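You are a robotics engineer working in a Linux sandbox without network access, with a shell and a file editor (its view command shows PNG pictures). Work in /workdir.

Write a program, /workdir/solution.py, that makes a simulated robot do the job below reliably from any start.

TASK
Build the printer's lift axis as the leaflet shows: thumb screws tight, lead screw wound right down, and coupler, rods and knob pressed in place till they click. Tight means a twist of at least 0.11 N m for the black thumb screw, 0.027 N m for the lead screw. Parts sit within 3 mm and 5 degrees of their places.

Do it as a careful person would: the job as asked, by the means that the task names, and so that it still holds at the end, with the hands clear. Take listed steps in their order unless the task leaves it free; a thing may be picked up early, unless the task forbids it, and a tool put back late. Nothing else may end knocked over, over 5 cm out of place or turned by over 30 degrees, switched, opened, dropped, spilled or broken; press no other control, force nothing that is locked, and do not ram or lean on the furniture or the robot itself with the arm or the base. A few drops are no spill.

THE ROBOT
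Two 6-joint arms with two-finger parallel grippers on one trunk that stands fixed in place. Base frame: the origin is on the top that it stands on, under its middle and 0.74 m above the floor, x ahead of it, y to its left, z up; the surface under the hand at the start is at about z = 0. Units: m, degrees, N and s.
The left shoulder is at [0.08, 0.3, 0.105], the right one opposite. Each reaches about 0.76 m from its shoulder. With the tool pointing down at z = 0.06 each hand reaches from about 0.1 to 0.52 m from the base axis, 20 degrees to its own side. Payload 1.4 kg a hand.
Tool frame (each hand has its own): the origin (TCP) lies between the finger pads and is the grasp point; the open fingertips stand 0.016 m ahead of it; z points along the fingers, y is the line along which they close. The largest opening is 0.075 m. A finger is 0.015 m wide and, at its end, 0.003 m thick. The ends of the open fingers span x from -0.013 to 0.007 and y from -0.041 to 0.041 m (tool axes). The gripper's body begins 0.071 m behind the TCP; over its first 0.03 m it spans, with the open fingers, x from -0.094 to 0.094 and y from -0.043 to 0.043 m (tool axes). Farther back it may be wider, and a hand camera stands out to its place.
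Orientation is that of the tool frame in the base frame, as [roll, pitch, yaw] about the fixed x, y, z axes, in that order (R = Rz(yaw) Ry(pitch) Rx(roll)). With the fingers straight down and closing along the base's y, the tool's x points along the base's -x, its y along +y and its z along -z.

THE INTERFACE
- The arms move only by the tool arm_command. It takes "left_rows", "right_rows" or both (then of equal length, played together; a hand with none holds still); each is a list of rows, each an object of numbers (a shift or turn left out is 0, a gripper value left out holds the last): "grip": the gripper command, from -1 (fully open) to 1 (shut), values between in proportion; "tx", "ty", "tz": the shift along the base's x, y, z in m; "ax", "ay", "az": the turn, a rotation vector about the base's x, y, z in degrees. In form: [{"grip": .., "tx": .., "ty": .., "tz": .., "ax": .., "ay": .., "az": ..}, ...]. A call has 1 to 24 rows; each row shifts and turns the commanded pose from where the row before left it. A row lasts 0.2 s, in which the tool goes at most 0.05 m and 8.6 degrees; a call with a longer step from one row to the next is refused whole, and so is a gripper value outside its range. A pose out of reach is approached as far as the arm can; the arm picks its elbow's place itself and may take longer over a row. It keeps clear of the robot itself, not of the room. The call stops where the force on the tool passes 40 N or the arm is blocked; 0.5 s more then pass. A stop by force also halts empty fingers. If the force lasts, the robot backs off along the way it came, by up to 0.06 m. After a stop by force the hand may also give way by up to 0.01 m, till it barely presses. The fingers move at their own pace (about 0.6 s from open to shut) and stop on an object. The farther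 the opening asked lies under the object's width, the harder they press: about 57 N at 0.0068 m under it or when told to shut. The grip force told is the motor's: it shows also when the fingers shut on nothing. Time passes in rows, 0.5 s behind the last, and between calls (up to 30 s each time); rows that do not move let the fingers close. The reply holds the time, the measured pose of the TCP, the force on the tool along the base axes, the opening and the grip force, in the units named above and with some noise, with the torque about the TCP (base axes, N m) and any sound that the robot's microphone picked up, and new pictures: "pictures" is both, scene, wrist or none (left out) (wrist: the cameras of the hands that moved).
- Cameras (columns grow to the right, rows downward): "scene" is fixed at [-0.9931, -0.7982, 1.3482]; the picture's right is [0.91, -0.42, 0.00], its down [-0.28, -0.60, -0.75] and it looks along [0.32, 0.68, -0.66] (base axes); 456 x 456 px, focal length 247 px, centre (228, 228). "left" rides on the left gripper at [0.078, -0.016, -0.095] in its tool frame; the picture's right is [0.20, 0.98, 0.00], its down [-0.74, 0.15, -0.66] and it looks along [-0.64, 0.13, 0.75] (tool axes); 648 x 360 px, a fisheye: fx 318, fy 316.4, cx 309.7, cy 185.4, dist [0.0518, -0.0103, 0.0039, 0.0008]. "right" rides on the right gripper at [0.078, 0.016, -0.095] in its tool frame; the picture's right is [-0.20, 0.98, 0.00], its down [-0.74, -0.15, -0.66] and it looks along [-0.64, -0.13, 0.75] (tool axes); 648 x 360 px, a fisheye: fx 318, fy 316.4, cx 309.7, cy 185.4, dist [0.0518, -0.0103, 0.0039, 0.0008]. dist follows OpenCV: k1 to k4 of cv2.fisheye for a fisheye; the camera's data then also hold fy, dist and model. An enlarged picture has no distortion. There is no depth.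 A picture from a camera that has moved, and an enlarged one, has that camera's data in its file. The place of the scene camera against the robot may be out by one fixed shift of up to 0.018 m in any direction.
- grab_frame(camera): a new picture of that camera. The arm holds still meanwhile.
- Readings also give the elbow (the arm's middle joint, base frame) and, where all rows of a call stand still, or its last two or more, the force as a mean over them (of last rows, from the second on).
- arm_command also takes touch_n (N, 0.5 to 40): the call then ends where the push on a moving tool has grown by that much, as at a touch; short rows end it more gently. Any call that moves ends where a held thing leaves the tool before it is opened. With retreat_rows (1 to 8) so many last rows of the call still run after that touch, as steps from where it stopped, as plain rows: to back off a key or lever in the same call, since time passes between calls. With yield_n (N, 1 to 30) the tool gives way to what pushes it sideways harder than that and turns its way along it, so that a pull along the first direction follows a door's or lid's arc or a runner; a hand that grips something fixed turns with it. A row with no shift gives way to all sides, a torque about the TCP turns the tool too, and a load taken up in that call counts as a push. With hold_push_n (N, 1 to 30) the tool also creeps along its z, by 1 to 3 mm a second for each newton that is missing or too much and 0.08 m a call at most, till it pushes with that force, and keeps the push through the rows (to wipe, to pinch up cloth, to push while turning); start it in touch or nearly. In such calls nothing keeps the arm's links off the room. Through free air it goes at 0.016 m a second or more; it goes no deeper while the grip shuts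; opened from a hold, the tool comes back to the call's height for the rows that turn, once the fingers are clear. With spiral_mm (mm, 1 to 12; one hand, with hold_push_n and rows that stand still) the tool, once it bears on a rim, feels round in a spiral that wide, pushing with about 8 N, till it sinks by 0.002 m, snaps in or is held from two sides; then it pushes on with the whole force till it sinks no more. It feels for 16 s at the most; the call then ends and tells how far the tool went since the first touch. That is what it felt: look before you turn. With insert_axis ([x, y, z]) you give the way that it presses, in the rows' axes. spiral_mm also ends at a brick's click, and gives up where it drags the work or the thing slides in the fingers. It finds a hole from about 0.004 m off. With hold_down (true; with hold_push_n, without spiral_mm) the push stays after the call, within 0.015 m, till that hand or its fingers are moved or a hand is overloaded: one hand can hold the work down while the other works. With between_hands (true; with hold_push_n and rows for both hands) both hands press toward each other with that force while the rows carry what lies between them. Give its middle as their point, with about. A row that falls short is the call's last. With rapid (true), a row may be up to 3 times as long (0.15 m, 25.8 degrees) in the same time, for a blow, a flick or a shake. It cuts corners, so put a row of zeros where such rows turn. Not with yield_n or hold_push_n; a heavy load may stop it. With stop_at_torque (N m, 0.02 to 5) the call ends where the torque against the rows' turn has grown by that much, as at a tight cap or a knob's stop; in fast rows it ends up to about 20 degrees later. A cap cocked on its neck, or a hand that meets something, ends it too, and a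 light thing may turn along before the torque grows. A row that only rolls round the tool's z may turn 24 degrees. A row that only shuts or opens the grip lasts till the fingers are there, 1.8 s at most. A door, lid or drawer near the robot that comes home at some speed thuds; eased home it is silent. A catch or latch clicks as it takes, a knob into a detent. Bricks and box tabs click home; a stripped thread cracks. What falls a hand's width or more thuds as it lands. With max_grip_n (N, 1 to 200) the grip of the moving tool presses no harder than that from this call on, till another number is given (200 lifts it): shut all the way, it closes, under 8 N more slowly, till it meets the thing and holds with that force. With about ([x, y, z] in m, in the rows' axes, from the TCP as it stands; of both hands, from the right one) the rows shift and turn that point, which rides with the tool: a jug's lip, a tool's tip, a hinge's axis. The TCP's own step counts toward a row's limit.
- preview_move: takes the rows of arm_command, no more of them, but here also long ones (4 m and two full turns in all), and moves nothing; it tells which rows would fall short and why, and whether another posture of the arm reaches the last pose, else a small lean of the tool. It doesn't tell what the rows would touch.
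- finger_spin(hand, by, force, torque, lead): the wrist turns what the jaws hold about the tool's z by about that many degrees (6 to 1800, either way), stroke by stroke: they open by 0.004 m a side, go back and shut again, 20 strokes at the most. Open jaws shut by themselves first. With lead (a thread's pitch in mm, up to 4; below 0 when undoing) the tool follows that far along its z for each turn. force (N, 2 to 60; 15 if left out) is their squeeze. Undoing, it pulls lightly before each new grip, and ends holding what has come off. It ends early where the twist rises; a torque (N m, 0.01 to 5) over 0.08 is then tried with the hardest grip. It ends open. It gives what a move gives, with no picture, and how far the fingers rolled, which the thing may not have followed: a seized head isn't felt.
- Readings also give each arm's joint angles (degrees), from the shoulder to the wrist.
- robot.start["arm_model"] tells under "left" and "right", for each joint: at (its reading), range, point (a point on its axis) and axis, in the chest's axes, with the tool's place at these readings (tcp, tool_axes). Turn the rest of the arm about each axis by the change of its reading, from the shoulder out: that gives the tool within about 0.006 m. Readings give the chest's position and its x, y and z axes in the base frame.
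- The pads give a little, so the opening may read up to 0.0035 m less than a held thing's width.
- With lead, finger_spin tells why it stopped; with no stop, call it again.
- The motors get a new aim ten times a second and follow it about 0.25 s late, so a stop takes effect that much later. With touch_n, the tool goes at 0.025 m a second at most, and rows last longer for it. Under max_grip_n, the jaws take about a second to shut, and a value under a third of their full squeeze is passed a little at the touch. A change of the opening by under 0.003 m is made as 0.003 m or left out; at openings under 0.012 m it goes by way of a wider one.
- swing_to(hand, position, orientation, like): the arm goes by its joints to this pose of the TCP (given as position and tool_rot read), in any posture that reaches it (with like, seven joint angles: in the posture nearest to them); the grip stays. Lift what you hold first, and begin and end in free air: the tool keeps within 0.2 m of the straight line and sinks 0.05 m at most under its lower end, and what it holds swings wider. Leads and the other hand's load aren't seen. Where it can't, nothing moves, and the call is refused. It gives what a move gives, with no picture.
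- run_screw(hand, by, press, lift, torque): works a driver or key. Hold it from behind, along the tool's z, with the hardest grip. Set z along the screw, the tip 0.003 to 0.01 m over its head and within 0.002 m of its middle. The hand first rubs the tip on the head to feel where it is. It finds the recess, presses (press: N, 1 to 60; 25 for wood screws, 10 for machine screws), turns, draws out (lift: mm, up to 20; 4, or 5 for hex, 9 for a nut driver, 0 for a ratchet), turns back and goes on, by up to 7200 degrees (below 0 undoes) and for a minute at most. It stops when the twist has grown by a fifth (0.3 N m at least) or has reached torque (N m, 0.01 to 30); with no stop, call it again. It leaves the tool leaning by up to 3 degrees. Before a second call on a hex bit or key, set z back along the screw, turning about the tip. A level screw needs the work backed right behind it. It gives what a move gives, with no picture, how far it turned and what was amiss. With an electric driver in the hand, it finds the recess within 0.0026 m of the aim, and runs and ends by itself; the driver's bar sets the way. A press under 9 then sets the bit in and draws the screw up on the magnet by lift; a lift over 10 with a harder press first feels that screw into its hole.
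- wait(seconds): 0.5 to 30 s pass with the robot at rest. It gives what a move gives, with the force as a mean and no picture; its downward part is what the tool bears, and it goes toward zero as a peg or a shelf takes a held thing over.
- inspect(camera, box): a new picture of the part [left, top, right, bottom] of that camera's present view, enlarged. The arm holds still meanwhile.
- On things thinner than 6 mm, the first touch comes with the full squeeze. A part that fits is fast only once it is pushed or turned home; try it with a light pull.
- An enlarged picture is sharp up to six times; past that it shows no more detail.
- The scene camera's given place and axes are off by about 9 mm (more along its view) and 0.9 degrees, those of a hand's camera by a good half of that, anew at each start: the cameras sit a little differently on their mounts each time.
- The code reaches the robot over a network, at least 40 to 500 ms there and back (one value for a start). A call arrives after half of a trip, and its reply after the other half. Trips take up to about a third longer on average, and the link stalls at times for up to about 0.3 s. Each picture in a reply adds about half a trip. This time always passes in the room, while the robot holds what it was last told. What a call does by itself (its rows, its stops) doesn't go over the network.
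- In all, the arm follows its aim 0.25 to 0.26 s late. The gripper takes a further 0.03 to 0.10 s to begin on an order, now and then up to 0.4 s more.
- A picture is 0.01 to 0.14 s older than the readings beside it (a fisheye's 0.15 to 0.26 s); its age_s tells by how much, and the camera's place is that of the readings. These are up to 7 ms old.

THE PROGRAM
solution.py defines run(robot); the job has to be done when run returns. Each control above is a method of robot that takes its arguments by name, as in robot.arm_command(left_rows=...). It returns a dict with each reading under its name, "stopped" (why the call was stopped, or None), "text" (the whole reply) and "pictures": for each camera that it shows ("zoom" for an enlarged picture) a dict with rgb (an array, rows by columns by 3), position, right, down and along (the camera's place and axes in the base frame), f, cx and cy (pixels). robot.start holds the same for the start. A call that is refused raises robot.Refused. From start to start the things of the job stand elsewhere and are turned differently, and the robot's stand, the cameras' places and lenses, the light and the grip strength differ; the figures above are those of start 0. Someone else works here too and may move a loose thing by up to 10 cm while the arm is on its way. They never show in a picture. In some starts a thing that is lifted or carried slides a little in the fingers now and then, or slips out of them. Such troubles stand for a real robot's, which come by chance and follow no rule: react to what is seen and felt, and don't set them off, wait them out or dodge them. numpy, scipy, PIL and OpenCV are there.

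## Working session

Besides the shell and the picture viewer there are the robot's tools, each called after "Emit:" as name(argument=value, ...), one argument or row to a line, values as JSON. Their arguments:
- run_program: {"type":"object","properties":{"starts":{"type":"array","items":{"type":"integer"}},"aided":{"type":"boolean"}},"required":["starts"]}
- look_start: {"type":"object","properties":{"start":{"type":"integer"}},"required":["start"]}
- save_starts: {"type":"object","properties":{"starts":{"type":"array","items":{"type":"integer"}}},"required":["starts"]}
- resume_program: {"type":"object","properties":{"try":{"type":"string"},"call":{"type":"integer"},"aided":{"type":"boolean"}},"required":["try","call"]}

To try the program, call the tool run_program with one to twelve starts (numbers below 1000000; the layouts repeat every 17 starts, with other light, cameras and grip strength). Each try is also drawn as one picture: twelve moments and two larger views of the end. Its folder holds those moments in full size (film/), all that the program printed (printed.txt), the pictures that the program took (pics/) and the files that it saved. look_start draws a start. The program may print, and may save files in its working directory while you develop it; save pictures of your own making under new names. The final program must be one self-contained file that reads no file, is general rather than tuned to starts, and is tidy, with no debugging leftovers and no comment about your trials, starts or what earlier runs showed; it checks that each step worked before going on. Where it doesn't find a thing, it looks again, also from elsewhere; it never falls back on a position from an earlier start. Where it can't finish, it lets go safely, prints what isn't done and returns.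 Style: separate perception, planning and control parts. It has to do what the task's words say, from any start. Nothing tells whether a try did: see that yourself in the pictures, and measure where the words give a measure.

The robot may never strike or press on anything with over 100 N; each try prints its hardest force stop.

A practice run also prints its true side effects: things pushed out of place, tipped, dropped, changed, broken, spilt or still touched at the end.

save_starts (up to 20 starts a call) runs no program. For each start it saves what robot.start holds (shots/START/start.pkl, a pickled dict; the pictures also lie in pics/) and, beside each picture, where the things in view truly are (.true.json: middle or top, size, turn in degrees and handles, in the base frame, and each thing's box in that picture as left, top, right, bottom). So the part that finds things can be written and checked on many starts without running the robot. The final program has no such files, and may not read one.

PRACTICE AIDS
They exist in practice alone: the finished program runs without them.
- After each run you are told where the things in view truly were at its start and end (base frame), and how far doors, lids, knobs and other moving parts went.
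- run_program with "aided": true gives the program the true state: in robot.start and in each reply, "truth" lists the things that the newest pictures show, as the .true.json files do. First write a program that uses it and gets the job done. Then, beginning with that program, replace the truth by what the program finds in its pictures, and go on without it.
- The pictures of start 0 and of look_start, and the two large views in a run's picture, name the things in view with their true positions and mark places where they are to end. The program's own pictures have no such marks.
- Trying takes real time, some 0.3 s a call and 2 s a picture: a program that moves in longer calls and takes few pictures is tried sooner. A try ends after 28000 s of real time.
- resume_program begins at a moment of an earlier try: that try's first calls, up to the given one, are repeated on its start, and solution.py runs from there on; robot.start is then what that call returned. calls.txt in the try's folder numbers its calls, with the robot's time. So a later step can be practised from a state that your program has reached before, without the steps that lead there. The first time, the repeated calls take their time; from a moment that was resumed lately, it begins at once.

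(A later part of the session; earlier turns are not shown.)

```bash
cd /workdir; cat dev/src/g_tgrasp.py
```

```text
class Hold:
    """A way to pinch a part: its width there, the heights and sideways places of the pinch (best first),
    how much wider the fingers open to take it and the way they leave it by, in the tool's axes; all in mm.

    The pads may be skewed against the part's axis (by 90 degrees they pinch it endwise) and turned about it,
    and those on a round part that lies may slant against the level."""

    TILTS = np.array([0, 10, 20, 26, 32, 38, 44, 50, 55, 60, 70, 80, 90, 105, 120, 135, 150, 165])

    def __init__(self, width, heights, places=(0,), spare=13, way_out=(0, 0, -45), skews=(0,), turns=(0,), slants=(0,)):
        self.width, self.heights, self.places = width * MM, np.array(heights) * MM, np.array(places) * MM
        self.spare, self.way_out, self.slants = spare * MM, np.array(way_out) * MM, slants
        options = list(itertools.product(enumerate(self.heights), self.places, skews, turns,
                                         np.union1d(self.TILTS, -self.TILTS), np.array([0, 2, 3.5, 5]) * MM))
        self.tools = np.array([shift(place, 0, height) @ turn(Z, turned) @ turn(X, skew_) @ turn(Y, -tilt) @ DOWN
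                               @ shift(*-PINCH - depth * Z) for (_, height), place, skew_, turned, tilt, depth in options])
        self.costs = np.array([0.25 * rank + 40 * abs(place) + abs(skew_ - skews[0]) / 60 + 300 * depth
                               for (rank, _), place, skew_, *_, depth in options])
        self.shallow = np.array([depth > 0 for *_, depth in options])

    def narrow(self):
        return Hold(self.width / MM, self.heights / MM, self.places / MM, 6, self.way_out / MM, slants=SLANTS)

    def backed(self, poses, share=1.0):
        return poses @ shift(*share * self.way_out)

    def grasps(self, name, pose=np.eye(4)):
        """Tool poses in a part's frame that come at it from above, and their costs; a fallen part may be pinched less deep."""
        steep = ((pose @ spins_of(name, pose))[:, 2, :3] @ self.tools[:, :3, 2].T).min(0) < -np.cos(np.radians(48))
        chosen = steep & (~self.shallow | (lean_of(pose) > 45))
        return self.tools[chosen], self.costs[chosen]


SIDEWAYS, SLANTS = (-30, 0, -10), (0, 14, -14, 26, -26)
HOLDS = {
    'foot': Hold(54, (21,), (36, -36, 42, -42)),
    'motor': Hold(42, (30, 32.5)),
    'strap': Hold(34, (8.6, 9.4), (0, 18, -18)),
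    'screw': Hold(17, (27,)),
    'coupler': Hold(19, (15, 18)),
    'rod': Hold(10, (108, 116, 100, 125, 135), way_out=SIDEWAYS),
    'sleeve': Hold(20, (48, 54, 40, 30, 20, 12)),
    'carriage': Hold(34, (9.2, 10), (0, 22, -22, 40, -40)),
    'bushing': Hold(21, (20.5,)),
    'lead screw': Hold(8, (85, 95, 105, 75, 65), way_out=SIDEWAYS),
    'top block': Hold(34, (9.5, 11), (0, 22, -22)),
    'knob': Hold(26, (9.5, 11)),
}
SHANK_HOLD = Hold(4.8, (8, 5), (0, 2, -2), 11, skews=(0, 18, -18), slants=SLANTS)
SHAFT_HOLD = Hold(5, (53,), spare=15, turns=range(0, 90, 10))
WEIGHTS = {'foot': 2.0, 'motor': 2.7, 'rod': 1.0, 'carriage': 0.5, 'lead screw': 0.5, 'top block': 0.5}
SPARE_TO_LEAVE, HOVER = 0.008, 0.016


def hold_of(name):
    return HOLDS[kind_of(name)]


def holds_for(name, pose):
    """The usual hold of a part, then those for one that lies close to something."""
    length = bounds(shape_of(name))[1][2] / MM
    holds = [hold_of(name), hold_of(name).narrow()]
    if 75 < lean_of(pose) < 105 and length < 62:
        holds.append(Hold(length, (length / 2,), spare=9, skews=(90,)))
        holds += [SHANK_HOLD] * (kind_of(name) == 'screw')
    return holds + [SHAFT_HOLD] * (name == 'motor' and lean_of(pose) < 20)


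def squared(grasp):
    """A skewed grasp as it is once the closing pads have turned the part square to them."""
    skew_, pinch = np.degrees(np.arcsin(np.clip(grasp[2, 1], -1, 1))), shift(*apply(grasp, PINCH))
    return pinch @ turn(np.cross(Z, grasp[:3, 1]), skew_) @ inverse(pinch) @ grasp if 1 < abs(skew_) < 45 else grasp


def spins_of(name, pose, slants=(0,)):
    """The turns about its axis under which a part at this pose looks the same and can be pinched level or at these slants."""
    count, firsts = symmetry_of(name) or 24, [0.0]
    if is_lying(pose):
        count, firsts = 2, firsts if symmetry_of(name) else heading(pose[2, :2]) + np.array(slants)
    return np.array([turn(Z, first + 360 * k / count) for first in firsts for k in range(count)])


class Seat:
    """Where a part is to go and how it gets there; heights are in mm above that place.

    At each entry the part meets something narrow, at its rest it stops by its own weight, and it may
    be let go by as much as its fall above that. The guides are the parts that it is fitted to."""

    def __init__(self, pose, entries=(), guides=(), rest=0, fall=0, push=0, thread=None, parent='foot'):
        self.pose, self.parent, self.guides, self.push, self.thread = pose, parent, guides, push, thread
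        self.entries, self.rest, self.fall = np.array(entries) * MM, rest * MM, fall * MM
        self.top = max(self.entries, default=0.0)

    def falls(self):
        return [fall for fall in np.array([0, 5, 10, 16, 24, 34, 46]) * MM if fall <= self.fall]


class Thread:
    """A thread's pitch in mm, how it is held and squeezed (N) for winding, and the twist (N m) that it is given.

    The fingers follow the sinking screw over its last so many mm."""

    def __init__(self, pitch, hold, squeeze, twist, follow=0):
        self.pitch, self.hold, self.squeeze, self.twist, self.follow = pitch * MM, hold, squeeze, twist, follow * MM


class Move:
    """A planned way to take a part: by which hand, under which spin of the part, and where it will be left."""

    def __init__(self, cost, hand, hold, grasp, spin, seat):
        self.cost, self.hand, self.hold, self.grasp, self.spin, self.seat = cost, hand, hold, grasp, spin, seat


def cheapest(moves):
    return min((move for move in moves if move and move.cost < np.inf), key=lambda move: move.cost, default=None)


def station_costs(full, bare, hold, poses, rises, push):
    """For tool poses at which a part is taken or left: how poor each is; inf where it can't be done.

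    The open hand must be able to back off, the hand with the part to stand so much higher, and the
    motors to aim far enough for the push."""
    stops = [(full, hold.backed(poses, share)) for share in (0, 0.33, 1)]
    stops += [(bare, moved(poses, rise * Z)) for rise in rises]
    cost = (np.degrees(np.arccos(np.clip(-poses[:, 2, 2], -1, 1))) / 32) ** 2
    alive = np.flatnonzero(np.all([full.slack(full.belief.solve(full.hand, stop)) > 1.5 for _, stop in stops], 0))
    if push and len(alive):
        q = full.belief.solve(full.hand, poses[alive])
        ahead = yielding(full.hand, q, push)
        cost[alive] += 0.4 * np.maximum(0, 2 - full.slack(q + ahead)) + (push / strongest_push(full.hand, q)) ** 2
    for space, stop in stops:
        q, gap = space.postures(stop[alive], 1.5)
        good = gap >= 0.0008
        alive, q, gap = alive[good], q[good], gap[good]
        cost[alive] += 0.6 * np.exp(-gap / 0.003) + 0.5 * np.exp(-space.slack(q) / 4) + 0.1 * (q[:, 4] / 40) ** 2 + space.ill_luck(q)
    result = np.full(len(poses), np.inf)
    result[alive] = cost[alive]
    return result


class Planner:
    """Chooses hands, grasps, viewpoints and spots on the table."""

    def __init__(self, link, belief):
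        self.link, self.belief, self.clutter = link, belief, list(UNSEEN)

    def parts(self, without=None):
        return [block for name in self.belief.parts() if name != without for block in blocks_of(name, self.belief.pose(name))]

    def blocks(self, without=None):
        return self.clutter + self.parts(without)

    def body(self, hand, postures=()):
        q = np.vstack([self.belief.true_joints(hand), *postures])
        return body_balls(self.belief, hand, q, self.link.opening(hand))

    def space(self, hand, others_postures=(), opening=None):
        """The room as it is now, and with the other arm also at these postures."""
        held, cargo = self.belief.held_by(hand), None
        if held:
            cargo = part_balls(held)
            cargo[:, :3] = apply(self.belief.local[held], cargo[:, :3])
        return Space(self.belief, hand, self.blocks(held), opening or self.link.opening(hand), cargo,
                     self.body(OTHER[hand], others_postures))

    def stations(self, hand, name, pose, hold, grasps, rises, spare, push=0):
        """For each grasp: the cost of taking or leaving a part at a pose, and the best spin for it."""
        spins, blocks, opening = spins_of(name, pose, hold.slants), self.blocks(name), hold.width + spare
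        full = Space(self.belief, hand, blocks + blocks_of(name, pose), opening)
        poses = (pose @ spins @ grasps[:, None]).reshape(-1, 4, 4)
        cost = station_costs(full, Space(self.belief, hand, blocks, opening), hold, poses, rises, push).reshape(-1, len(spins))
        return cost.min(1), spins[cost.argmin(1)]

    def lift_for(self, name):
        """How far a part is raised to be free of what it stands in."""
        if self.belief.parent[name] == 'foot':
            return SEATS[name].top + HOVER - self.misfit(name)[0][2]
        return 0.032 if name in RACKED else 0.02

    def misfit(self, name):
        """How far a part on the foot lies from its seat, and by what angle it is turned from it."""
        T = inverse(SEATS[name].pose) @ self.belief.local[name]
        turned = wrap(yaw_of(T), 360 / symmetry_of(name)) if symmetry_of(name) else 0.0
        return apply(T, middle_of(name)) - middle_of(name), float(np.hypot(lean_of(T), turned))

    def taking(self, hand, name, pose, hold, grasps):
        return self.stations(hand, name, pose, hold, grasps, [self.lift_for(name)], hold.spare)

    def leaving(self, hand, name, seat, hold, grasps):
        """For each grasp: the cost of bringing a part to its seat, its spin there and the height it is let go at."""
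        cost, spins = np.full(len(grasps), np.inf), np.tile(np.eye(4), (len(grasps), 1, 1))
        heights = np.zeros(len(grasps))
        for fall in seat.falls():
            open_ = np.flatnonzero(cost > 90 * fall + 1)
            if len(open_):
                height = (0.0 if seat.push else seat.rest) + fall
                rises = np.linspace(0, seat.top + HOVER - height, 2 + int(seat.top / 0.04))[1:]
                pose = moved(self.belief.pose(seat.parent) @ seat.pose, height * Z)
                new, spin = self.stations(hand, name, pose, hold, grasps[open_], rises, SPARE_TO_LEAVE, seat.push / 2)
                better = new + 90 * fall < cost[open_]
                chosen = open_[better]
                cost[chosen], spins[chosen], heights[chosen] = new[better] + 90 * fall, spin[better], height
        return cost, spins, heights

    def jostling(self, name, before, after):
        """How deep a part that turns from one pose to another would swing into its neighbours."""
        balls = part_balls(name)
        then, now = gaps(np.array([apply(pose, balls[:, :3]) for pose in (before, after)]), balls[:, 3], self.blocks(name))
        return max(0.0, (np.minimum(then, 0.002) - now).max())

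    def takes(self, name, pose, hold):
        """The ways to take a part from a pose: for each hand that can, the best grasps with their spins and costs."""
        (grasps, costs), found = hold.grasps(name, pose), []
        for hand in HANDS if len(grasps) else ():
            take, spins = self.taking(hand, name, pose, hold, grasps)
            for i in np.flatnonzero(np.isfinite(take) & (np.abs(grasps[:, 2, 1]) > 0.1)):
                take[i] += 1500 * self.jostling(name, pose, pose @ spins[i] @ grasps[i] @ inverse(squared(grasps[i])))
            best = np.argsort(costs + take)[:min(160, np.isfinite(take).sum())]
            if len(best):
                found.append((hand, hold, grasps[best], spins[best], (costs + take)[best]))
        return found

    def direct(self, name, takes, seat):
        """The best of some ways to take a part by which it comes to a seat in one hand, or None."""
        moves = []
        for hand, hold, grasps, spins, costs in takes:
            total = costs + self.leaving(hand, name, seat, hold, np.array([squared(grasp) for grasp in grasps]))[0]
            moves.append(Move(total.min(), hand, hold, grasps[total.argmin()], spins[total.argmin()], seat))
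        return cheapest(moves)

    def pressing(self, name, seat):
        """The best way to pinch a part that rests on its seat, so as to push it home; or None."""
        hold, moves = hold_of(name), []
        grasps, costs = hold.grasps(name)
        for hand in HANDS:
            cost, spins = self.stations(hand, name, self.belief.pose(name), hold, grasps, [], SPARE_TO_LEAVE, 2 * seat.push)
            best = (cost + costs).argmin()
            moves.append(Move(cost[best] + costs[best], hand, hold, grasps[best], spins[best], seat))
        return cheapest(moves)

    def free_spots(self, name):
        """A few spots on the table with room for a part, near it and in good reach."""
        grid = np.array(list(itertools.product(np.arange(0.1, 0.46, 0.015), np.arange(-0.48, 0.48, 0.015), [0.008])))
        room = np.min([block.distance(grid) for block in self.blocks(name) + TRUNK], 0)
        spare = room - reach_of(name)
        wishes = [self.belief.pose(name)[:2, 3], (0.28, 0.0), (0.38, 0.0), (0.32, 0.2), (0.32, -0.2), (0.2, 0.1), (0.2, -0.1)]
        cost = cdist(wishes, grid[:, :2]) + 4 * np.maximum(0, 0.035 - spare) + (spare < 0.008)
        return grid[np.unique(cost.argmin(1)), :2]

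    def rests(self, name):
        """Steady poses for a part on free spots of the table."""
        rests = [rest for rest in resting_poses(name)
                 if lean_of(rest) < 120 and abs(rest[2, 1]) < 0.5 and heart_of(name)[2] * rest[2, 2] < 2 * hold_of(name).width]
        if name in ('carriage', 'top block') and lean_of(self.belief.pose(name)) > 70:
            rests.append(laid_down(name, turn(Y, 90)))
        return [on_table(*spot, yaw) @ rest for spot, rest in itertools.product(self.free_spots(name), rests)
                for yaw in yaws_of(name, rest, 45 if is_lying(rest) else 30)]

    def relay(self, name, takes):
        """The best move to a spot on the table from which a part can be brought on to its seat, or None."""
        moves = []
        for via in self.rests(name) if takes else ():
            first = self.direct(name, takes, Seat(via, parent='base'))
            if first and 0.5 * first.cost + 2 < min([np.inf] + [move.cost for move in moves]):
                onward = self.direct(name, self.takes(name, via, hold_of(name)), SEATS[name])
                first.cost = 0.5 * first.cost + 2 + (onward.cost if onward else 20 + lean_of(via) / 20)
                moves.append(first)
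        return cheapest(moves)

    def refuge(self, hand, name, hold):
        """The best place to set a held part down: on the table or in its hole of the stand."""
        seats = [Seat(pose, parent='base', fall=16) for pose in self.rests(name)]
        if name in RACKED and 'stand' in self.belief.local:
            seats.append(Seat(RACKED[name], [(top_of('stand')[2] - RACKED[name][2, 3]) / MM], fall=5, parent='stand'))
        costs = [self.leaving(hand, name, seat, hold, inverse(self.belief.local[name])[None])[0][0] for seat in seats]
        return seats[int(np.argmin(costs))]

    def strain(self, foot):
        """The cost of the hardest part to fit with the foot at a pose; round parts can be fitted from any side."""
        before, worst = self.belief.snapshot(), 0.0
        self.belief.local['foot'] = foot
        for name, seat in SEATS.items():
            if symmetry_of(name) and worst < np.inf:
                grasps, costs = hold_of(name).grasps(name)
                worst = max(worst, min((costs + self.leaving(hand, name, seat, hold_of(name), grasps)[0]).min() for hand in HANDS))
            self.belief.put(name, 'foot', seat.pose, spread(1, 1))
        self.belief.go_back(before)
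        return worst

    def foot_site(self):
        """A pose a little way off at which the foot serves better than where it stands, or None."""
        foot, balls = self.belief.pose('foot'), part_balls('foot')
        best = (min(self.strain(foot), 99) - 1.5, None)
        ways = [(0, 0)] + [0.03 * np.array([np.cos(a), np.sin(a)]) for a in np.radians(np.arange(0, 360, 60))]
        for way, angle in itertools.product(ways, (0, 22, -22)) if best[0] > 4 else ():
            site = moved(foot, np.r_[way, 0.0]) @ turn(Z, angle)
            if gaps(apply(site, balls[:, :3] * [1, 1, 0]) + 0.01 * Z, 0.0, self.blocks('foot') + TRUNK).min() > 0.0095:
                best = min(best, (self.strain(site) + 10 * norm(way) + abs(angle) / 100, site), key=lambda option: option[0])
        return best[1]

    def transfer(self, name):
        """The next move that brings a part toward its seat, or None. Clutter mapped right at the part may be the part itself."""
        pose = self.belief.pose(name)
        for radius in (0.0, 0.016, 0.024, 0.034):
            if radius:
                self.clutter[0].carve(apply(pose, heart_of(name)), radius)
            for hold in holds_for(name, pose):
                takes = self.takes(name, pose, hold)
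                move = self.direct(name, takes, SEATS[name]) if hold.width == hold_of(name).width else None
                if move is None or move.cost > 9:
                    move = cheapest([move, self.relay(name, takes)])
                if move:
                    return move
        return None

    def handier(self, name):
        """The next move for a part, which first changes names with its twin if that is easier to take."""
        move, twin = self.transfer(name), name.replace('1', '2')
        if twin != name and self.belief.parent[name] == self.belief.parent.get(twin) == 'base' and (not move or move.cost > 6):
            self.belief.swap(name, twin)
            other = self.transfer(name)
            if other and (not move or other.cost < move.cost - 1):
                return other
            self.belief.swap(name, twin)
        return move

    def clearing(self, name):
        """A loose part that lies close to another and a move that sets it aside, or None."""
        heart = apply(self.belief.pose(name), heart_of(name))[None]
        loose = [other for other in SEATS if other != name and self.belief.parent.get(other) == 'base']
        away = {other: min(block.distance(heart)[0] for block in blocks_of(other, self.belief.pose(other))) for other in loose}
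        for other in sorted(loose, key=away.get):
            pose = self.belief.pose(other)
            for hold in holds_for(other, pose) if away[other] < reach_of(name) + 0.02 else ():
                move = self.relay(other, self.takes(other, pose, hold))
                if move:
                    return other, move
        return None

    def lookouts(self, hand, target, distances, elevations, others_postures=(), berth=0.022, tried=(), along=None):
        """Postures from which a hand's camera sees a point, best along some line, and how poor each is."""
        space, mount = self.space(hand, others_postures), self.belief.local[camera_of(hand)]
        for rolls, asides in (((-22, 0, 22), (0,)), ((-50, 0, 50), (-32, 32))):
            poses = viewing_poses(mount, target, distances, elevations, rolls, asides)
            q, gap = space.postures(poses, 3)
            if (gap > berth).sum() > 8:
                break
        q, eye = q[gap > berth], (poses[gap > berth] @ mount)[:, :3, 3]
        distance = np.linalg.norm(eye - target, axis=1)
        sight = target + unit(eye - target)[:, None] * np.array([12, 18, 25, 33, 42, 52, 64, 78, 94, 112, 135])[:, None] * MM
        hidden = (gaps(sight, 0.002, space.blocks) < 0).any(1)
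        shaded = (cdist(sight[:, 3:].reshape(-1, 3), space.other[0]) < space.other[1] + 0.012).any(1).reshape(-1, 8).any(1)
        cost = 2.0 * hidden + 3.0 * shaded + 6 * distance + space.ill_luck(q)
        cost += np.linalg.norm((q - self.belief.true_joints(hand)) * JOINT_SWEEP, axis=1)
        if along is not None:
            aligned = np.abs(unit(eye - target) @ along)
            q, eye, cost = q[aligned > 0.33], eye[aligned > 0.33], (cost + 5 * (1 - aligned))[aligned > 0.33]
        for place in tried:
            cost += 3 * np.exp(-(np.linalg.norm(unit(eye - target) - unit(place - target), axis=1) / 0.5) ** 2)
        return q, cost

    def strokes(self, name, seat):
        """The hand, grasp and tool headings that wind a screw farthest in one stroke, and the heading to come by; or None."""
        hold, best = seat.thread.hold, (0.0, None)
        axis = frame(origin=(self.belief.pose(seat.parent) @ seat.pose)[:3, 3])
        grasps, costs = hold.grasps(name)
        angles = np.arange(0, -360, -10.0)
        poses = axis @ np.array([turn(Z, angle) for angle in angles]) @ grasps[:, None]
        raised = moved(poses, seat.thread.follow * Z)
        for hand in HANDS:
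            space = Space(self.belief, hand, self.blocks(name), hold.width + hold.spare)
            q, gap = space.postures(poses, 4)
            free = (gap > 0.0012) & (space.postures(raised, 4)[1] > 0.0012)
            doors = np.all([space.postures(hold.backed(raised, share), 2)[1] > 0.0012 for share in (0.33, 0.67, 1)], 0)
            onward = free & np.roll(free, -1, 1) & (np.abs(np.roll(q, -1, 1) - q).max(2) < 25)
            for grasp, cost, row, door, postures in zip(grasps, costs, onward, doors, q):
                lengths = [np.r_[np.roll(row, -first), False].argmin() for first in range(len(row))]
                first = int(np.argmax(lengths))
                steps = np.arange(lengths[first] + 1)
                ways_in = steps[np.roll(door, -first)[steps]]
                cost += 5 * space.ill_luck(np.roll(postures, -first, 0)[steps]).max()
                merit = lengths[first] / (1 + 0.1 * cost + (180 - lean_of(grasp)) / 100)
                if lengths[first] > 2 and len(ways_in) and merit > best[0]:
                    headings = angles[first] - 10 * steps
                    best = (merit, (hand, grasp, headings, headings[ways_in[len(ways_in) // 3]]))
        return best[1]
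```

```bash
cd /workdir; cat dev/src/g_plan.py dev/src/b_tparts.py; cat dev/exp.py
```

```text
# ======================================================================================
# Planning
# ======================================================================================

class Block:
    """A box or an upright cylinder (in its own frame) that the arms keep clear of."""

    def __init__(self, pose, half, is_round=False):
        self.pose, self.half, self.is_round = pose, np.array(half, float), is_round
        self.extent = np.abs(pose[:3, :3]) @ self.half

    def distance(self, points):
        over = np.abs((points - self.pose[:3, 3]) @ self.pose[:3, :3])
        if self.is_round:
            over = np.c_[np.hypot(over[:, 0], over[:, 1]) - self.half[0], over[:, 2] - self.half[2]]
        else:
            over -= self.half
        return np.sqrt((np.maximum(over, 0) ** 2).sum(1)) + np.minimum(over.max(1), 0)


class Clutter:
    """All that stands on the table beside the known parts, from its height on each cell of a map."""

    def __init__(self, table):
        self.cell, self.ground = 2 * table.CELL, table.grid[1::2, 1::2] - table.CELL / 2
        self.heights, self.hollows = (cv2.dilate(layer, np.ones((2, 2)))[1::2, 1::2] for layer in table.heights())
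        self.low, self.levels = np.r_[self.ground[0, 0], 0.0], np.arange(0, 0.33, self.cell)
        self.extent = (np.r_[self.heights.shape, len(self.levels)] - 1) * self.cell / 2
        self.pose = shift(*self.low + self.extent)
        self.erase(TRUNK, 0.03)

    def erase(self, blocks, margin):
        """Takes the cells under and round known things out of the clutter."""
        ground = np.c_[self.ground.reshape(-1, 2), np.zeros(self.heights.size)]
        self.heights[np.min([block.distance(ground) for block in blocks], 0).reshape(self.heights.shape) < margin] = 0
        free = (self.heights[..., None] <= self.levels) | (self.levels > 0) & (self.levels < self.hollows[..., None])
        self.field = distance_transform_edt(free) * self.cell - self.cell / 2

    def carve(self, point, radius):
        """Takes a ball out of the clutter."""
        cells = np.moveaxis(np.indices(self.field.shape), 0, -1) * self.cell + self.low
        self.field = np.maximum(self.field, radius - np.linalg.norm(cells - point, axis=-1))

    def distance(self, points):
        return map_coordinates(self.field, ((points - self.low) / self.cell).T, order=1, mode='nearest')


def blocks_of(name, pose):
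    found = []
    for solid in shape_of(name):
        low, high = bounds([solid])
        found.append(Block(pose @ shift(*(low + high) / 2), (high - low) / 2, solid.circle is not None))
    return found


TRUNK = [Block(shift(0, 0, 0.25), (0.042, 0.042, 0.25), True),
         Block(np.eye(4), (0.062, 0.062, 0.015), True),
         *(Block(shift(*shoulder(hand)), (0.044, 0.044, 0.064), True) for hand in HANDS),
         *(Block(shift(*shoulder(hand)), (0.038, 0.102, 0.012)) for hand in HANDS)]
WIDE_BERTH = 0.03
FOOTING = Block(np.eye(4), (0.040, 0.113, 0.081))
BRACKET = Block(shift(0.0134, 0, 0.0326), (0.0284, 0.014, 0.0185))


def guard_gap(hand, q, balls):
    """How far balls on the tool stay outside the room that the robot's own guard keeps free, at these readings."""
    frames = chain(hand, q)
    centres = arm_balls(frames, balls)[0][:, :len(balls)]
    at_shoulder = (centres - shoulder(hand)).reshape(-1, 3)
    slope = np.abs(at_shoulder) @ [0, 0.539, 0.842] - 0.101
    on_bracket = ((centres - frames[:, 0, None, :3, 3]) @ frames[:, 0, :3, :3]).reshape(-1, 3)
    gap = np.min([np.maximum(FOOTING.distance(at_shoulder), slope), BRACKET.distance(on_bracket) - 0.026,
                  np.linalg.norm(centres[..., :2], axis=-1).ravel() - 0.05], 0)
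    return (gap.reshape(len(q), -1) - balls[:, 3]).min(1)


def gaps(centres, radii, blocks):
    """How far each ball is from the table and the blocks, up to a wide berth."""
    points, radius = centres.reshape(-1, 3), np.broadcast_to(radii, centres.shape[:-1]).ravel()
    gap = np.minimum(points[:, 2] - radius, WIDE_BERTH)
    if len(points):
        reach = radius + WIDE_BERTH
        low, high = (points - reach[:, None]).T.copy(), (points + reach[:, None]).T.copy()
        least, most = low.min(1), high.max(1)
        for block in blocks:
            a, b = block.pose[:3, 3] - block.extent, block.pose[:3, 3] + block.extent
            if (b > least).all() and (a < most).all():
                near = np.flatnonzero((low[2] < b[2]) & (low[0] < b[0]) & (high[0] > a[0])
                                      & (low[1] < b[1]) & (high[1] > a[1]))
                gap[near] = np.minimum(gap[near], block.distance(points[near]) - radius[near])
    return gap.reshape(centres.shape[:-1])


def body_balls(belief, hand, q, opening):
    """Balls of an arm at one or more postures, as the other arm must avoid them."""
    fingers = finger_balls(opening)
    centres, radii = arm_balls(belief.links(hand, q), np.vstack([fingers[-26:], fingers[:20:3], hand_balls(hand)]))
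    return centres.reshape(-1, 3), np.broadcast_to(radii, centres.shape[:-1]).ravel()


class Space:
    """The room as one arm meets it, with its fingers at some opening and perhaps a part in them."""

    def __init__(self, belief, hand, blocks, opening, cargo=None, other=None):
        self.belief, self.hand, self.blocks, self.other = belief, hand, blocks + TRUNK, other
        self.fingers = finger_balls(opening)
        self.on_tool = np.vstack([self.fingers, hand_balls(hand)] + ([] if cargo is None else [cargo]))
        self.bare = len(self.fingers) + len(hand_balls(hand))

    def slack(self, q):
        """Degrees left to the nearest joint limit; negative beyond it."""
        reading = q - self.belief.errors[self.hand][0]
        return np.nan_to_num(np.minimum(reading - LOWEST, HIGHEST - reading).min(-1), nan=-90.0)

    def clearance(self, q):
        """The least gap between the arm and anything else, for each posture. The body needs more."""
        q = np.atleast_2d(q)
        centres, radii = arm_balls(self.belief.links(self.hand, q), self.on_tool)
        count = len(self.on_tool)
        moving = np.r_[:count, count + BELOW_ELBOW:len(radii)]
        gap = gaps(centres[:, moving], radii[moving], self.blocks).min(1)
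        gap = np.minimum(gap, wrist_reach(q) - 0.055)
        coarse = np.r_[:6, 8:len(self.fingers) - 4:3, len(self.fingers) - 4:count]
        own = count + np.arange(BELOW_ELBOW)
        apart = np.linalg.norm(centres[:, coarse, None] - centres[:, None, own], axis=-1)
        gap = np.minimum(gap, (apart - radii[coarse, None] - radii[own]).min((1, 2)) - 0.006)
        close = np.flatnonzero(np.minimum(*(np.linalg.norm(centres[:, 0, :2] - axis, axis=1) for axis in (0, shoulder(self.hand)[:2]))) < 0.26)
        if len(close):
            guarded = guard_gap(self.hand, q[close] - self.belief.errors[self.hand][0], self.on_tool[coarse[coarse < self.bare]])
            gap[close] = np.minimum(gap[close], guarded - self.belief.shyness)
        if self.other is not None:
            mine = np.r_[coarse, count + BELOW_ELBOW - 2:len(radii)]
            apart = cdist(centres[:, mine].reshape(-1, 3), self.other[0]) - self.other[1]
            gap = np.minimum(gap, (apart.min(1).reshape(len(q), -1) - radii[mine]).min(1) - 0.02)
        return gap

    def ill_luck(self, q):
        """A cost for postures like those at which something has just gone wrong."""
        away = np.linalg.norm((q[:, None] - np.reshape(self.belief.unlucky[self.hand], (-1, 6))) * JOINT_SWEEP, axis=-1)
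        return 0.8 * np.exp(-(away / 0.07) ** 2).sum(1)

    def postures(self, poses, least_slack=2.0):
        """Joint angles and clearance for tool poses; the clearance is -1 out of reach."""
        q = self.belief.solve(self.hand, poses)
        gap = np.full(q.shape[:-1], -1.0)
        reachable = self.slack(q) >= least_slack
        if reachable.any():
            chosen = q[reachable]
            gap[reachable] = np.concatenate([self.clearance(chosen[i:i + 120]) for i in range(0, len(chosen), 120)])
        return q, gap

    def route(self, start, goal, berth=0.018):
        """Postures that lead from start to goal in straight legs of the joints, or None.

        The way keeps a berth from all things, but near its ends only as much as these have."""
        rng, nodes = np.random.default_rng(0), np.array([start, goal])
        at_ends, blocked, free = self.clearance(nodes) - 0.002, set(), set()

        def clear(q):
            away = cdist(q * JOINT_SWEEP, np.array([start, goal]) * JOINT_SWEEP)
            needed = (at_ends + np.maximum(0, 0.2 * away - 0.008)).min(1)
            return self.clearance(q) >= np.minimum(berth, needed)

        for count in (0, 30, 90, 200):
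            stones = self.stepping_stones(start, goal, count, rng)
            nodes = np.vstack([nodes, stones[clear(stones)]]) if len(stones) else nodes
            lengths = cdist(nodes * JOINT_SWEEP, nodes * JOINT_SWEEP) + 0.03
            for a, b in blocked:
                lengths[a, b] = lengths[b, a] = 0
            for _ in range(200):
                before, way = dijkstra(lengths, indices=1, return_predecessors=True)[1], [0]
                if before[0] < 0:
                    break
                while way[-1] != 1:
                    way.append(before[way[-1]])
                for a, b in zip(way, way[1:]):
                    if (a, b) not in free and not clear(np.linspace(nodes[a], nodes[b], int(lengths[a, b] / 0.012))).all():
                        blocked.add((a, b))
                        lengths[a, b] = lengths[b, a] = 0
                        break
                    free.add((a, b))
                else:
                    return nodes[way[1:]]
        return None

    def stepping_stones(self, start, goal, count, rng):
        """Postures between two others and above them, some a little way from either, and some with the arm folded."""
        if not count:
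            return np.zeros((0, 6))
        share = np.clip(rng.uniform(-0.4, 1.4, (count, 1)), 0, 1)
        lifted = rng.uniform([-25, -50, -40, -45, -20, -25], [25, 5, 25, 20, 20, 25], (count, 6))
        q = start + share * (goal - start) + lifted * rng.uniform(0.2, 1.2, (count, 1))
        swings = rng.uniform(min(start[0], goal[0]) - 30, max(start[0], goal[0]) + 30, count // 3)
        q[:len(swings), 0] = swings
        folded = [np.r_[a[0], b[1:]] for a in (start, goal) for b in (start, goal, PARKED, RAISED) if a is not b]
        near = []
        for T in self.belief.frames(self.hand, np.array([start, goal]))[:, 6]:
            near += [moved(T, rise * Z) for rise in (0.03, 0.06, 0.1) if count < 50]
            for back, aside, tilt in rng.uniform([0, -0.08, -25], [0.08, 0.03, 25], (count // 6, 3)):
                near.append(T @ shift(aside, 0, -back) @ turn(Y, tilt))
        q = np.vstack([q, folded, self.belief.solve(self.hand, np.array(near))])
        return q[self.slack(q) > 2]


PARKED, RAISED = np.array([42.0, -26, 100, 78, 0, 0]), np.array([0.0, -20, 75, 60, 0, 0])
JOINT_SWEEP = np.radians([0.35, 0.4, 0.38, 0.27, 0.2, 0.14])


def viewing_poses(mount, target, distances, elevations, rolls, asides):
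    """Tool poses whose camera sees the target from these places, past the fingertips and so many degrees aside."""
    grids = np.meshgrid(distances, elevations, np.arange(0, 360, 12), rolls, (8, 17), asides)
    d, elevation, azimuth, roll, past, aside = (grid.ravel() for grid in grids)
    sight = Rotation.from_euler('ZYX', np.c_[azimuth, elevation, roll], degrees=True)
    axis = sight * Rotation.from_euler('YZ', np.c_[-past, aside], degrees=True)
    camera = np.tile(np.eye(4), (len(d), 1, 1))
    camera[:, :3, :3] = axis.as_matrix() @ np.c_[Y, Z, X]
    camera[:, :3, 3] = target - d[:, None] * sight.apply(X)
    return camera @ inverse(mount)


def bar(colour, z0, z1, holes=()):
    return Solid(octagon(116, 34, 8), z0, z1, colour, holes=holes, bevel=0.7)


POST_Y, ROD_X = 31.0, 42.0
RIPPLE, THREAD_END = 2 * MM, 94.5 * MM
SHAPES = {
    'foot': [Solid(octagon(150, 86, 6), 2, 8, 'dark', bevel=0.7),
             Solid(octagon(116, 54.2, 8), 8, 28, 'teal', bevel=0.7,
                   holes=[octagon(42.7, 42.7, 3.5), disc(10.1, ROD_X), disc(10.1, -ROD_X)]),
             *(Solid(disc(14, 0, y), 8, 45.4, 'teal', holes=[disc(5.6, 0, y)], bevel=0.7) for y in (POST_Y, -POST_Y))],
    'motor': [Solid(octagon(42, 42, 4), 0, 8.5, 'alloy'), Solid(octagon(41.8, 41.8, 6), 8.5, 29.6, 'dark'),
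              Solid(octagon(42, 42, 4), 29.6, 38, 'alloy',
                    holes=[disc(3, x, y) for x in (-15.5, 15.5) for y in (-15.5, 15.5)]),
              Solid(disc(22.3), 38, 40, 'alloy'), Solid(disc(5), 40, 60, 'steel')],
    'strap': [Solid(octagon(78, 34, 7), 0, 8.2, 'orange', bevel=0.7,
                    holes=[disc(22.4), disc(5.2, POST_Y), disc(5.2, -POST_Y)])],
    'screw': [Solid(disc(4.8), 0, 16, 'steel'), Solid(disc(9.8), 16, 21, 'dark'), Solid(disc(16.4), 21, 32, 'dark')],
    'coupler': [Solid(disc(19), 0, 25, 'blue', bevel=0.8, holes=[disc(8.8)], under=[disc(5.6)])],
    'rod': [Solid(disc(10), 0, 159, 'steel', bevel=0.1), Solid(disc(10.05), 159, 167.8, 'dark', bevel=0.1),
            Solid(disc(9.95), 167.8, 168.8, 'steel', bevel=0.1), Solid(disc(7.6), 168.8, 170, 'steel', bevel=0.1)],
    'sleeve': [Solid(disc(20), 0, 60, 'white', holes=[disc(11.8)], under=[disc(11.8)])],
    'carriage': [bar('orange', 0, 16, [disc(14.9, ROD_X), disc(14.9, -ROD_X)]),
                 Solid(disc(21.5), 16, 20.2, 'gold', holes=[disc(10.3)])],
    'bushing': [Solid(disc(14.8), 0, 15, 'gold'), Solid(disc(21), 15, 24, 'gold', holes=[disc(11.7)])],
    'lead screw': [Solid(disc(8), 0, 135, 'steel')],
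    'top block': [bar('teal', 0, 18), Solid(disc(22), 18, 19, 'steel', holes=[disc(8.5)])],
    'knob': [Solid(disc(25.2), 0, 17, 'red', under=[disc(9)])],
    'stand': [Solid(octagon(220, 42, 4), 0, 4.5, 'slate'),
              Solid(octagon(196, 25, 4), 4.5, 25.5, 'slate',
                    holes=[disc(11.5, 84), disc(11.5, 42), disc(9.3), disc(5.4, -42), disc(5.4, -84)])],
}


def kind_of(name):
    return name.rstrip(' 12')


def shape_of(name):
    return SHAPES[kind_of(name)]


def bounds(solids):
    """Lowest and highest corner of the box round the solids."""
    corners = np.vstack([np.c_[s.outline, np.full(len(s.outline), z)] for s in solids for z in (s.z0, s.z1)])
    return corners.min(0), corners.max(0)


def middle_of(name):
    return sum(bounds(shape_of(name))) / 2


def corners_of(solids):
    return np.array(list(itertools.product(*np.array(bounds(solids)).T)))


def part_balls(name):
    """Balls (x, y, z, radius) that fill a part."""
    balls = []
    for solid in shape_of(name):
        low, high = bounds([solid])
        radius = float(np.clip((high - low).min() / 2, 0.004, 0.011))
        spans = [np.linspace(a + radius, b - radius, 1 + int((b - a) / radius / 2)) if b - a > 2.4 * radius
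                 else [(a + b) / 2] for a, b in zip(low, high)]
        balls += [(*centre, radius) for centre in itertools.product(*spans)]
    return np.array(balls)


SYMMETRY = {'foot': 2, 'motor': 4, 'strap': 2, 'carriage': 2, 'top block': 2, 'stand': 2}


def symmetry_of(name):
    """How many turns about its upright axis leave a part the same; 0 for a round one."""
    return SYMMETRY.get(kind_of(name), 0)


def roughness_of(name):
    """How far a part's outline strays from its model; knurled ones stray more."""
    return (0.4 if kind_of(name) in ('screw', 'knob') else 0.2) * MM


def top_of(name):
    return bounds(shape_of(name))[1] * Z


def is_long(name):
    return top_of(name)[2] > 0.1


def end_for_end(name):
    return shift(*top_of(name)) @ turn(Y, 180)


def main_solid(name):
    return max(shape_of(name), key=lambda solid: np.prod(np.subtract(*bounds([solid])[::-1])))


def heart_of(name):
    return sum(bounds([main_solid(name)])) / 2


def reach_of(name):
    return float(np.linalg.norm(corners_of(shape_of(name)) - heart_of(name), axis=1).max())


def is_lying(pose):
    return 30 < lean_of(pose) < 150


def yaws_of(name, rest, step_):
    """Turns about the vertical, so many degrees apart, that tell a part's poses in one way of resting apart."""
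    if is_lying(rest):
        return np.arange(0, 360, step_)
    return np.arange(0, 360 / symmetry_of(name), step_) if symmetry_of(name) else np.zeros(1)


TUMBLES = {'motor': [(Y, 90)], 'strap': [(X, 90)], 'carriage': [(X, 90), (Y, 180)], 'top block': [(X, 90), (Y, 180)]}


def laid_down(name, T):
    """A part turned as T is, with its lowest corner on the table and its heart over the origin."""
    return moved(T, -np.r_[apply(T, heart_of(name))[:2], apply(T, corners_of(shape_of(name)))[:, 2].min()])


def resting_poses(name):
    """The ways a part can rest on the table, as frames from the spot under its heart; upright first."""
    if symmetry_of(name):
        return [np.eye(4)] + [laid_down(name, turn(*tumble)) for tumble in TUMBLES.get(name, ())]
    profile = np.array([(side * s.circle[2], z) for s in shape_of(name) for side in (-1, 1) for z in (s.z0, s.z1)])
    hull, poses = ConvexHull(profile), []
    for (out, up, offset), (a, b) in zip(hull.equations, hull.simplices):
        if out > -1e-6 and norm(profile[a] - profile[b]) > max(0.008, 0.3 * -offset, 0.1 * np.ptp(profile[:, 1])):
            T = shift(z=-offset) @ turn(Y, np.degrees(np.arctan2(out, -up)))
            poses.append(moved(T, -apply(T, heart_of(name)) * [1, 1, 0]))
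    return [T for T in sorted(poses, key=lean_of) if lean_of(T) < 150 or kind_of(name) != 'sleeve']
"""dev helpers for aided experiments"""
from lib import *
class X_: pass
def setup(robot):
    TRACE.open();x=Job(robot);TRACE.link=x.link;TRACE.truth=robot.start.get('truth',[]);TRACE.seen.append(TRACE.truth);TRACE.note=note
    return x
def layout_truth(s):
    import glob;u=[]
    for f in sorted(glob.glob('/workdir/shots/%d/pics/*.true.json'%(s%17))):
        d=json.load(open(f));d=d if isinstance(d,list) else d.get('things',d)
        u+=[t for t in d if not any(t['name']==v['name'] and norm(np.subtract(t['centre'],v['centre']))<0.005 for v in u)]
    return u
def all_truth():
    u=[]
    for d in TRACE.seen[::-1]:
        for k in set(t['name'] for t in d):
            have=[v for v in u if v['name']==k];most=2 if k in('black thumb screw','guide rod','stop sleeve','brass bushing','leaflet') else 1
            for t in d:
                if t['name']==k and sum(v['name']==k for v in u)<most and not any(norm(np.subtract(t['centre'],v['centre']))<0.02 for v in have): u.append(t)
    return u
def true_pose(t):
    k=TRUE[t['name']];T=on_table(*t['centre'][:2],t['yaw']+90*(k=='strap'),t['centre'][2])@turn(Y,t['tilt'])
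    return T@shift(*-middle_of(k))
def from_truth(x,truth):
    b=x.belief;x.planner.clutter=[]
    for t in truth:
        if t['name'] in TRUE:
            k=TRUE[t['name']];n=k
            if k in('screw','rod','sleeve','bushing'): n=k+(' 2' if k+' 1' in b.local else ' 1')
            if k=='foot' and k in b.local: continue
            T=true_pose(t)
            if t['tilt']==0 and k not in('rod','lead screw','screw'): T[2,3]=0
            b.put(n,'base',T,resting_doubts(n,T)[0]*6)
        elif t['name']=='leaflet': x.planner.clutter.append(Block(on_table(*t['centre'][:2],t['yaw'],t['centre'][2]),np.array(t['size'])/2))
        else: x.planner.clutter.append(Block(on_table(*t['centre'][:2],t['yaw'],t['centre'][2]),np.array(t['size'])/2))
    if not any(t['name']=='leaflet' for t in truth): x.planner.clutter.append(Block(shift(0.6,0.3,0.13),(0.1,0.45,0.135)))
    L=b.pose('lead screw');b.put('stand','base',on_table(L[0,3],L[1,3],90),spread([2,2,0.2],[0.1,0.1,0.5]))
def lift(x):
    for h in HANDS:
        a=x.arms[h];p=a.pose()[:3,3]
        a.glide(shift(p[0],p[1],0.14)@turn(Y,-3)@frame(a.pose()[:3,:3]),rest=0);a.glide(shift(p[0]-0.01,p[1],0.23)@turn(Y,-20)@frame(a.pose()[:3,:3]),pace=1,rest=0)
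        a.glide(shift(min(p[0],0.26),p[1],0.23)@frame(a.pose()[:3,:3]),pace=1,rest=0)
def calibrate(x,h,n=7):
    b=x.belief;x.eyes.measure_fingers(h)
    F=b.pose('foot')[:3,3]+[0,0,0.02];sp=x.planner.space(h)
    P=viewing_poses(b.local[camera_of(h)],F,[0.2,0.26,0.32],[40,50,60,70,80],np.arange(0,360,10),[14],[-25,0,25]);q,g=sp.postures(P,6)
    ok=(g>=0.0299)&(P[:,2,3]>0.115)&(P[:,0,3]<0.33);q=q[ok];P=P[ok];w=np.array([1,1,1,1,1,0.6])
    first=np.argmax(P[:,2,3]-0.001*np.linalg.norm(q-x.arms[h].joints(),axis=1));ch=[first]
    while len(ch)<n: ch.append(np.argmax(cdist(q*w,q[ch]*w).min(1)))
    order=[ch.pop(0)]
    while ch: order.append(ch.pop(int(np.argmin(cdist(q[[order[-1]]],q[ch])[0]))))
    for k,i in enumerate(order):
        x.hands.travel(h,q[i],0.028)
        if k==0:
            v=x.eyes.wide(h);T=b.relative(camera_of(h),'foot')[0]
            m=(likeness('teal',v.tones(cv2.blur(v.smooth,(3,3))))>0.5).astype(np.uint8);_,lab,stt,cen=cv2.connectedComponentsWithStats(m)
            c0=v.project(apply(T,[0,0,0.02]));j=1+np.argmax(stt[1:,4]/(100+np.linalg.norm(cen[1:]-c0,axis=1)))
            G=frame(Rotation.from_rotvec(np.cross(v.rays(c0),v.rays(cen[j]))).as_matrix())@T
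            b.constrain(camera_of(h),'foot',G,np.linalg.inv(spread(6,10)))
        x.eyes.measure(h,'foot')
    report(x,h)
def report(x,h):
    b=x.belief;TRACE.say(h,'errors',b.errors[h].round(2).tolist(),'mount',b.local[camera_of(h)][:3,3].round(4),'sd',np.sqrt(np.diag(b.relative('base',h)[2])).round(4))
def truth_of(x,name):
    p=apply(x.belief.pose(name),middle_of(name));c=[t for t in TRACE.truth if TRUE.get(t['name'])==kind_of(name)]
    if not c: return None
    t=min(c,key=lambda t:norm(t['centre']-p));return (t['centre'],t['yaw'],t['tilt'],'est',p.round(4).tolist(),round(yaw_of(x.belief.pose(name)),1),round(lean_of(x.belief.pose(name)),1))
def snap(x,h,name,tag):
    b=x.belief;T=b.relative(camera_of(h),name)[0];c=corners_of(shape_of(name));v=x.eyes.close(h,apply(T,c+0.012*np.sign(c-middle_of(name))))
    if v is not None: cv2.imwrite(tag+'.jpg',v.rgb[::-1,::-1,::-1])

def save(x,name):
    r=x.link.robot;x.link.robot=None;pickle.dump((x,TRACE.calls),open(name+'.ck','wb'));x.link.robot=r;TRACE.say('CHECKPOINT',name,TRACE.calls)
def restore(robot,run,name):
    TRACE.open();x,TRACE.calls=pickle.load(open(rundir(run)+'/'+name+'.ck','rb'));x.link.robot=robot;TRACE.note=note;TRACE.link=x.link;TRACE.truth=robot.start.get('truth',[])
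    return patch(x)
def guarded(f):
    import traceback
    def run(robot):
        try: f(robot)
        except Exception: TRACE.say('CRASH',traceback.format_exc());print(traceback.format_exc()[-300:])
    return run
def steps(x,names):
    for n in names:
        for k in range(3):
            try:
                if n not in x.belief.local: raise Missing(n)
                h=x.belief.parent[n] if x.belief.parent[n] in HANDS else x.job.fetch(n);break
            except Missing as e: TRACE.say('MISSING',e);x.job.finder.search(n)
            except Setback as e: TRACE.say('SETBACK',e)
        else: raise Setback('gave up')
        save(x,'held '+n)
        x.job.put(h,n,SEATS[n]);TRACE.say('truth',n,truth_of(x,n),truth_of(x,'foot'))
        save(x,n)
def note(j):
    """true misfits of the parts on the foot (newest truth)"""
    tr=all_truth();F=[t for t in tr if t['name']=='axis foot'];out=[]
    if not F or 'foot' not in j.belief.local: return ''
    F=F[0];T=on_table(*F['centre'][:2],F['yaw'])
    if abs(wrap(yaw_of(j.belief.pose('foot'))-F['yaw']))>90: T=T@turn(Z,180)
    for n in [n for n in SEATS if j.belief.parent.get(n)=='foot'][-2:]:
        p=apply(T@SEATS[n].pose,middle_of(n));c=[t for t in tr if TRUE.get(t['name'])==kind_of(n)]
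        if c: t=min(c,key=lambda t:norm(t['centre']-p));out.append('%s %s/%d'%(n,((t['centre']-p)*1e3).round().astype(int).tolist(),t['tilt']))
    if len(j.steps)>1 and j.steps[0][0].startswith('turn the foot'): compare(j)
    return 'foot %s %d | '%(F['centre'][:2],F['yaw'])+' | '.join(out)
def compare(x):
    b=x.belief;tr=all_truth();out=[]
    for n in b.parts():
        p=apply(b.pose(n),middle_of(n));c=[t for t in tr if TRUE.get(t['name'])==kind_of(n)]
        if c: t=min(c,key=lambda t:norm(t['centre']-p));out.append('%s %s %d/%d'%(n,((p-t['centre'])*1e3).round().astype(int).tolist(),lean_of(b.pose(n)),t['tilt']))
    TRACE.say('COMPARE',' | '.join(out),'ABSENT',[n for n in SEATS if n not in b.local])
def ck(run,n=None):
    f=rundir(run)+'/%s.ck'%n if n else sorted(__import__('glob').glob(rundir(run)+'/*.ck'))[-1]
    x,_=pickle.load(open(f,'rb'));return patch(x)
def patch(x):
    if not hasattr(x.belief,'unlucky'): x.belief.unlucky={h:[] for h in HANDS}
    if not hasattr(x.belief,'shyness'): x.belief.shyness=0.0
    if not hasattr(x.finder,'disturbed'): x.finder.disturbed=set()
    if not hasattr(x.finder,'table_ends'): x.finder.table_ends=(-9,9)
    return x
```

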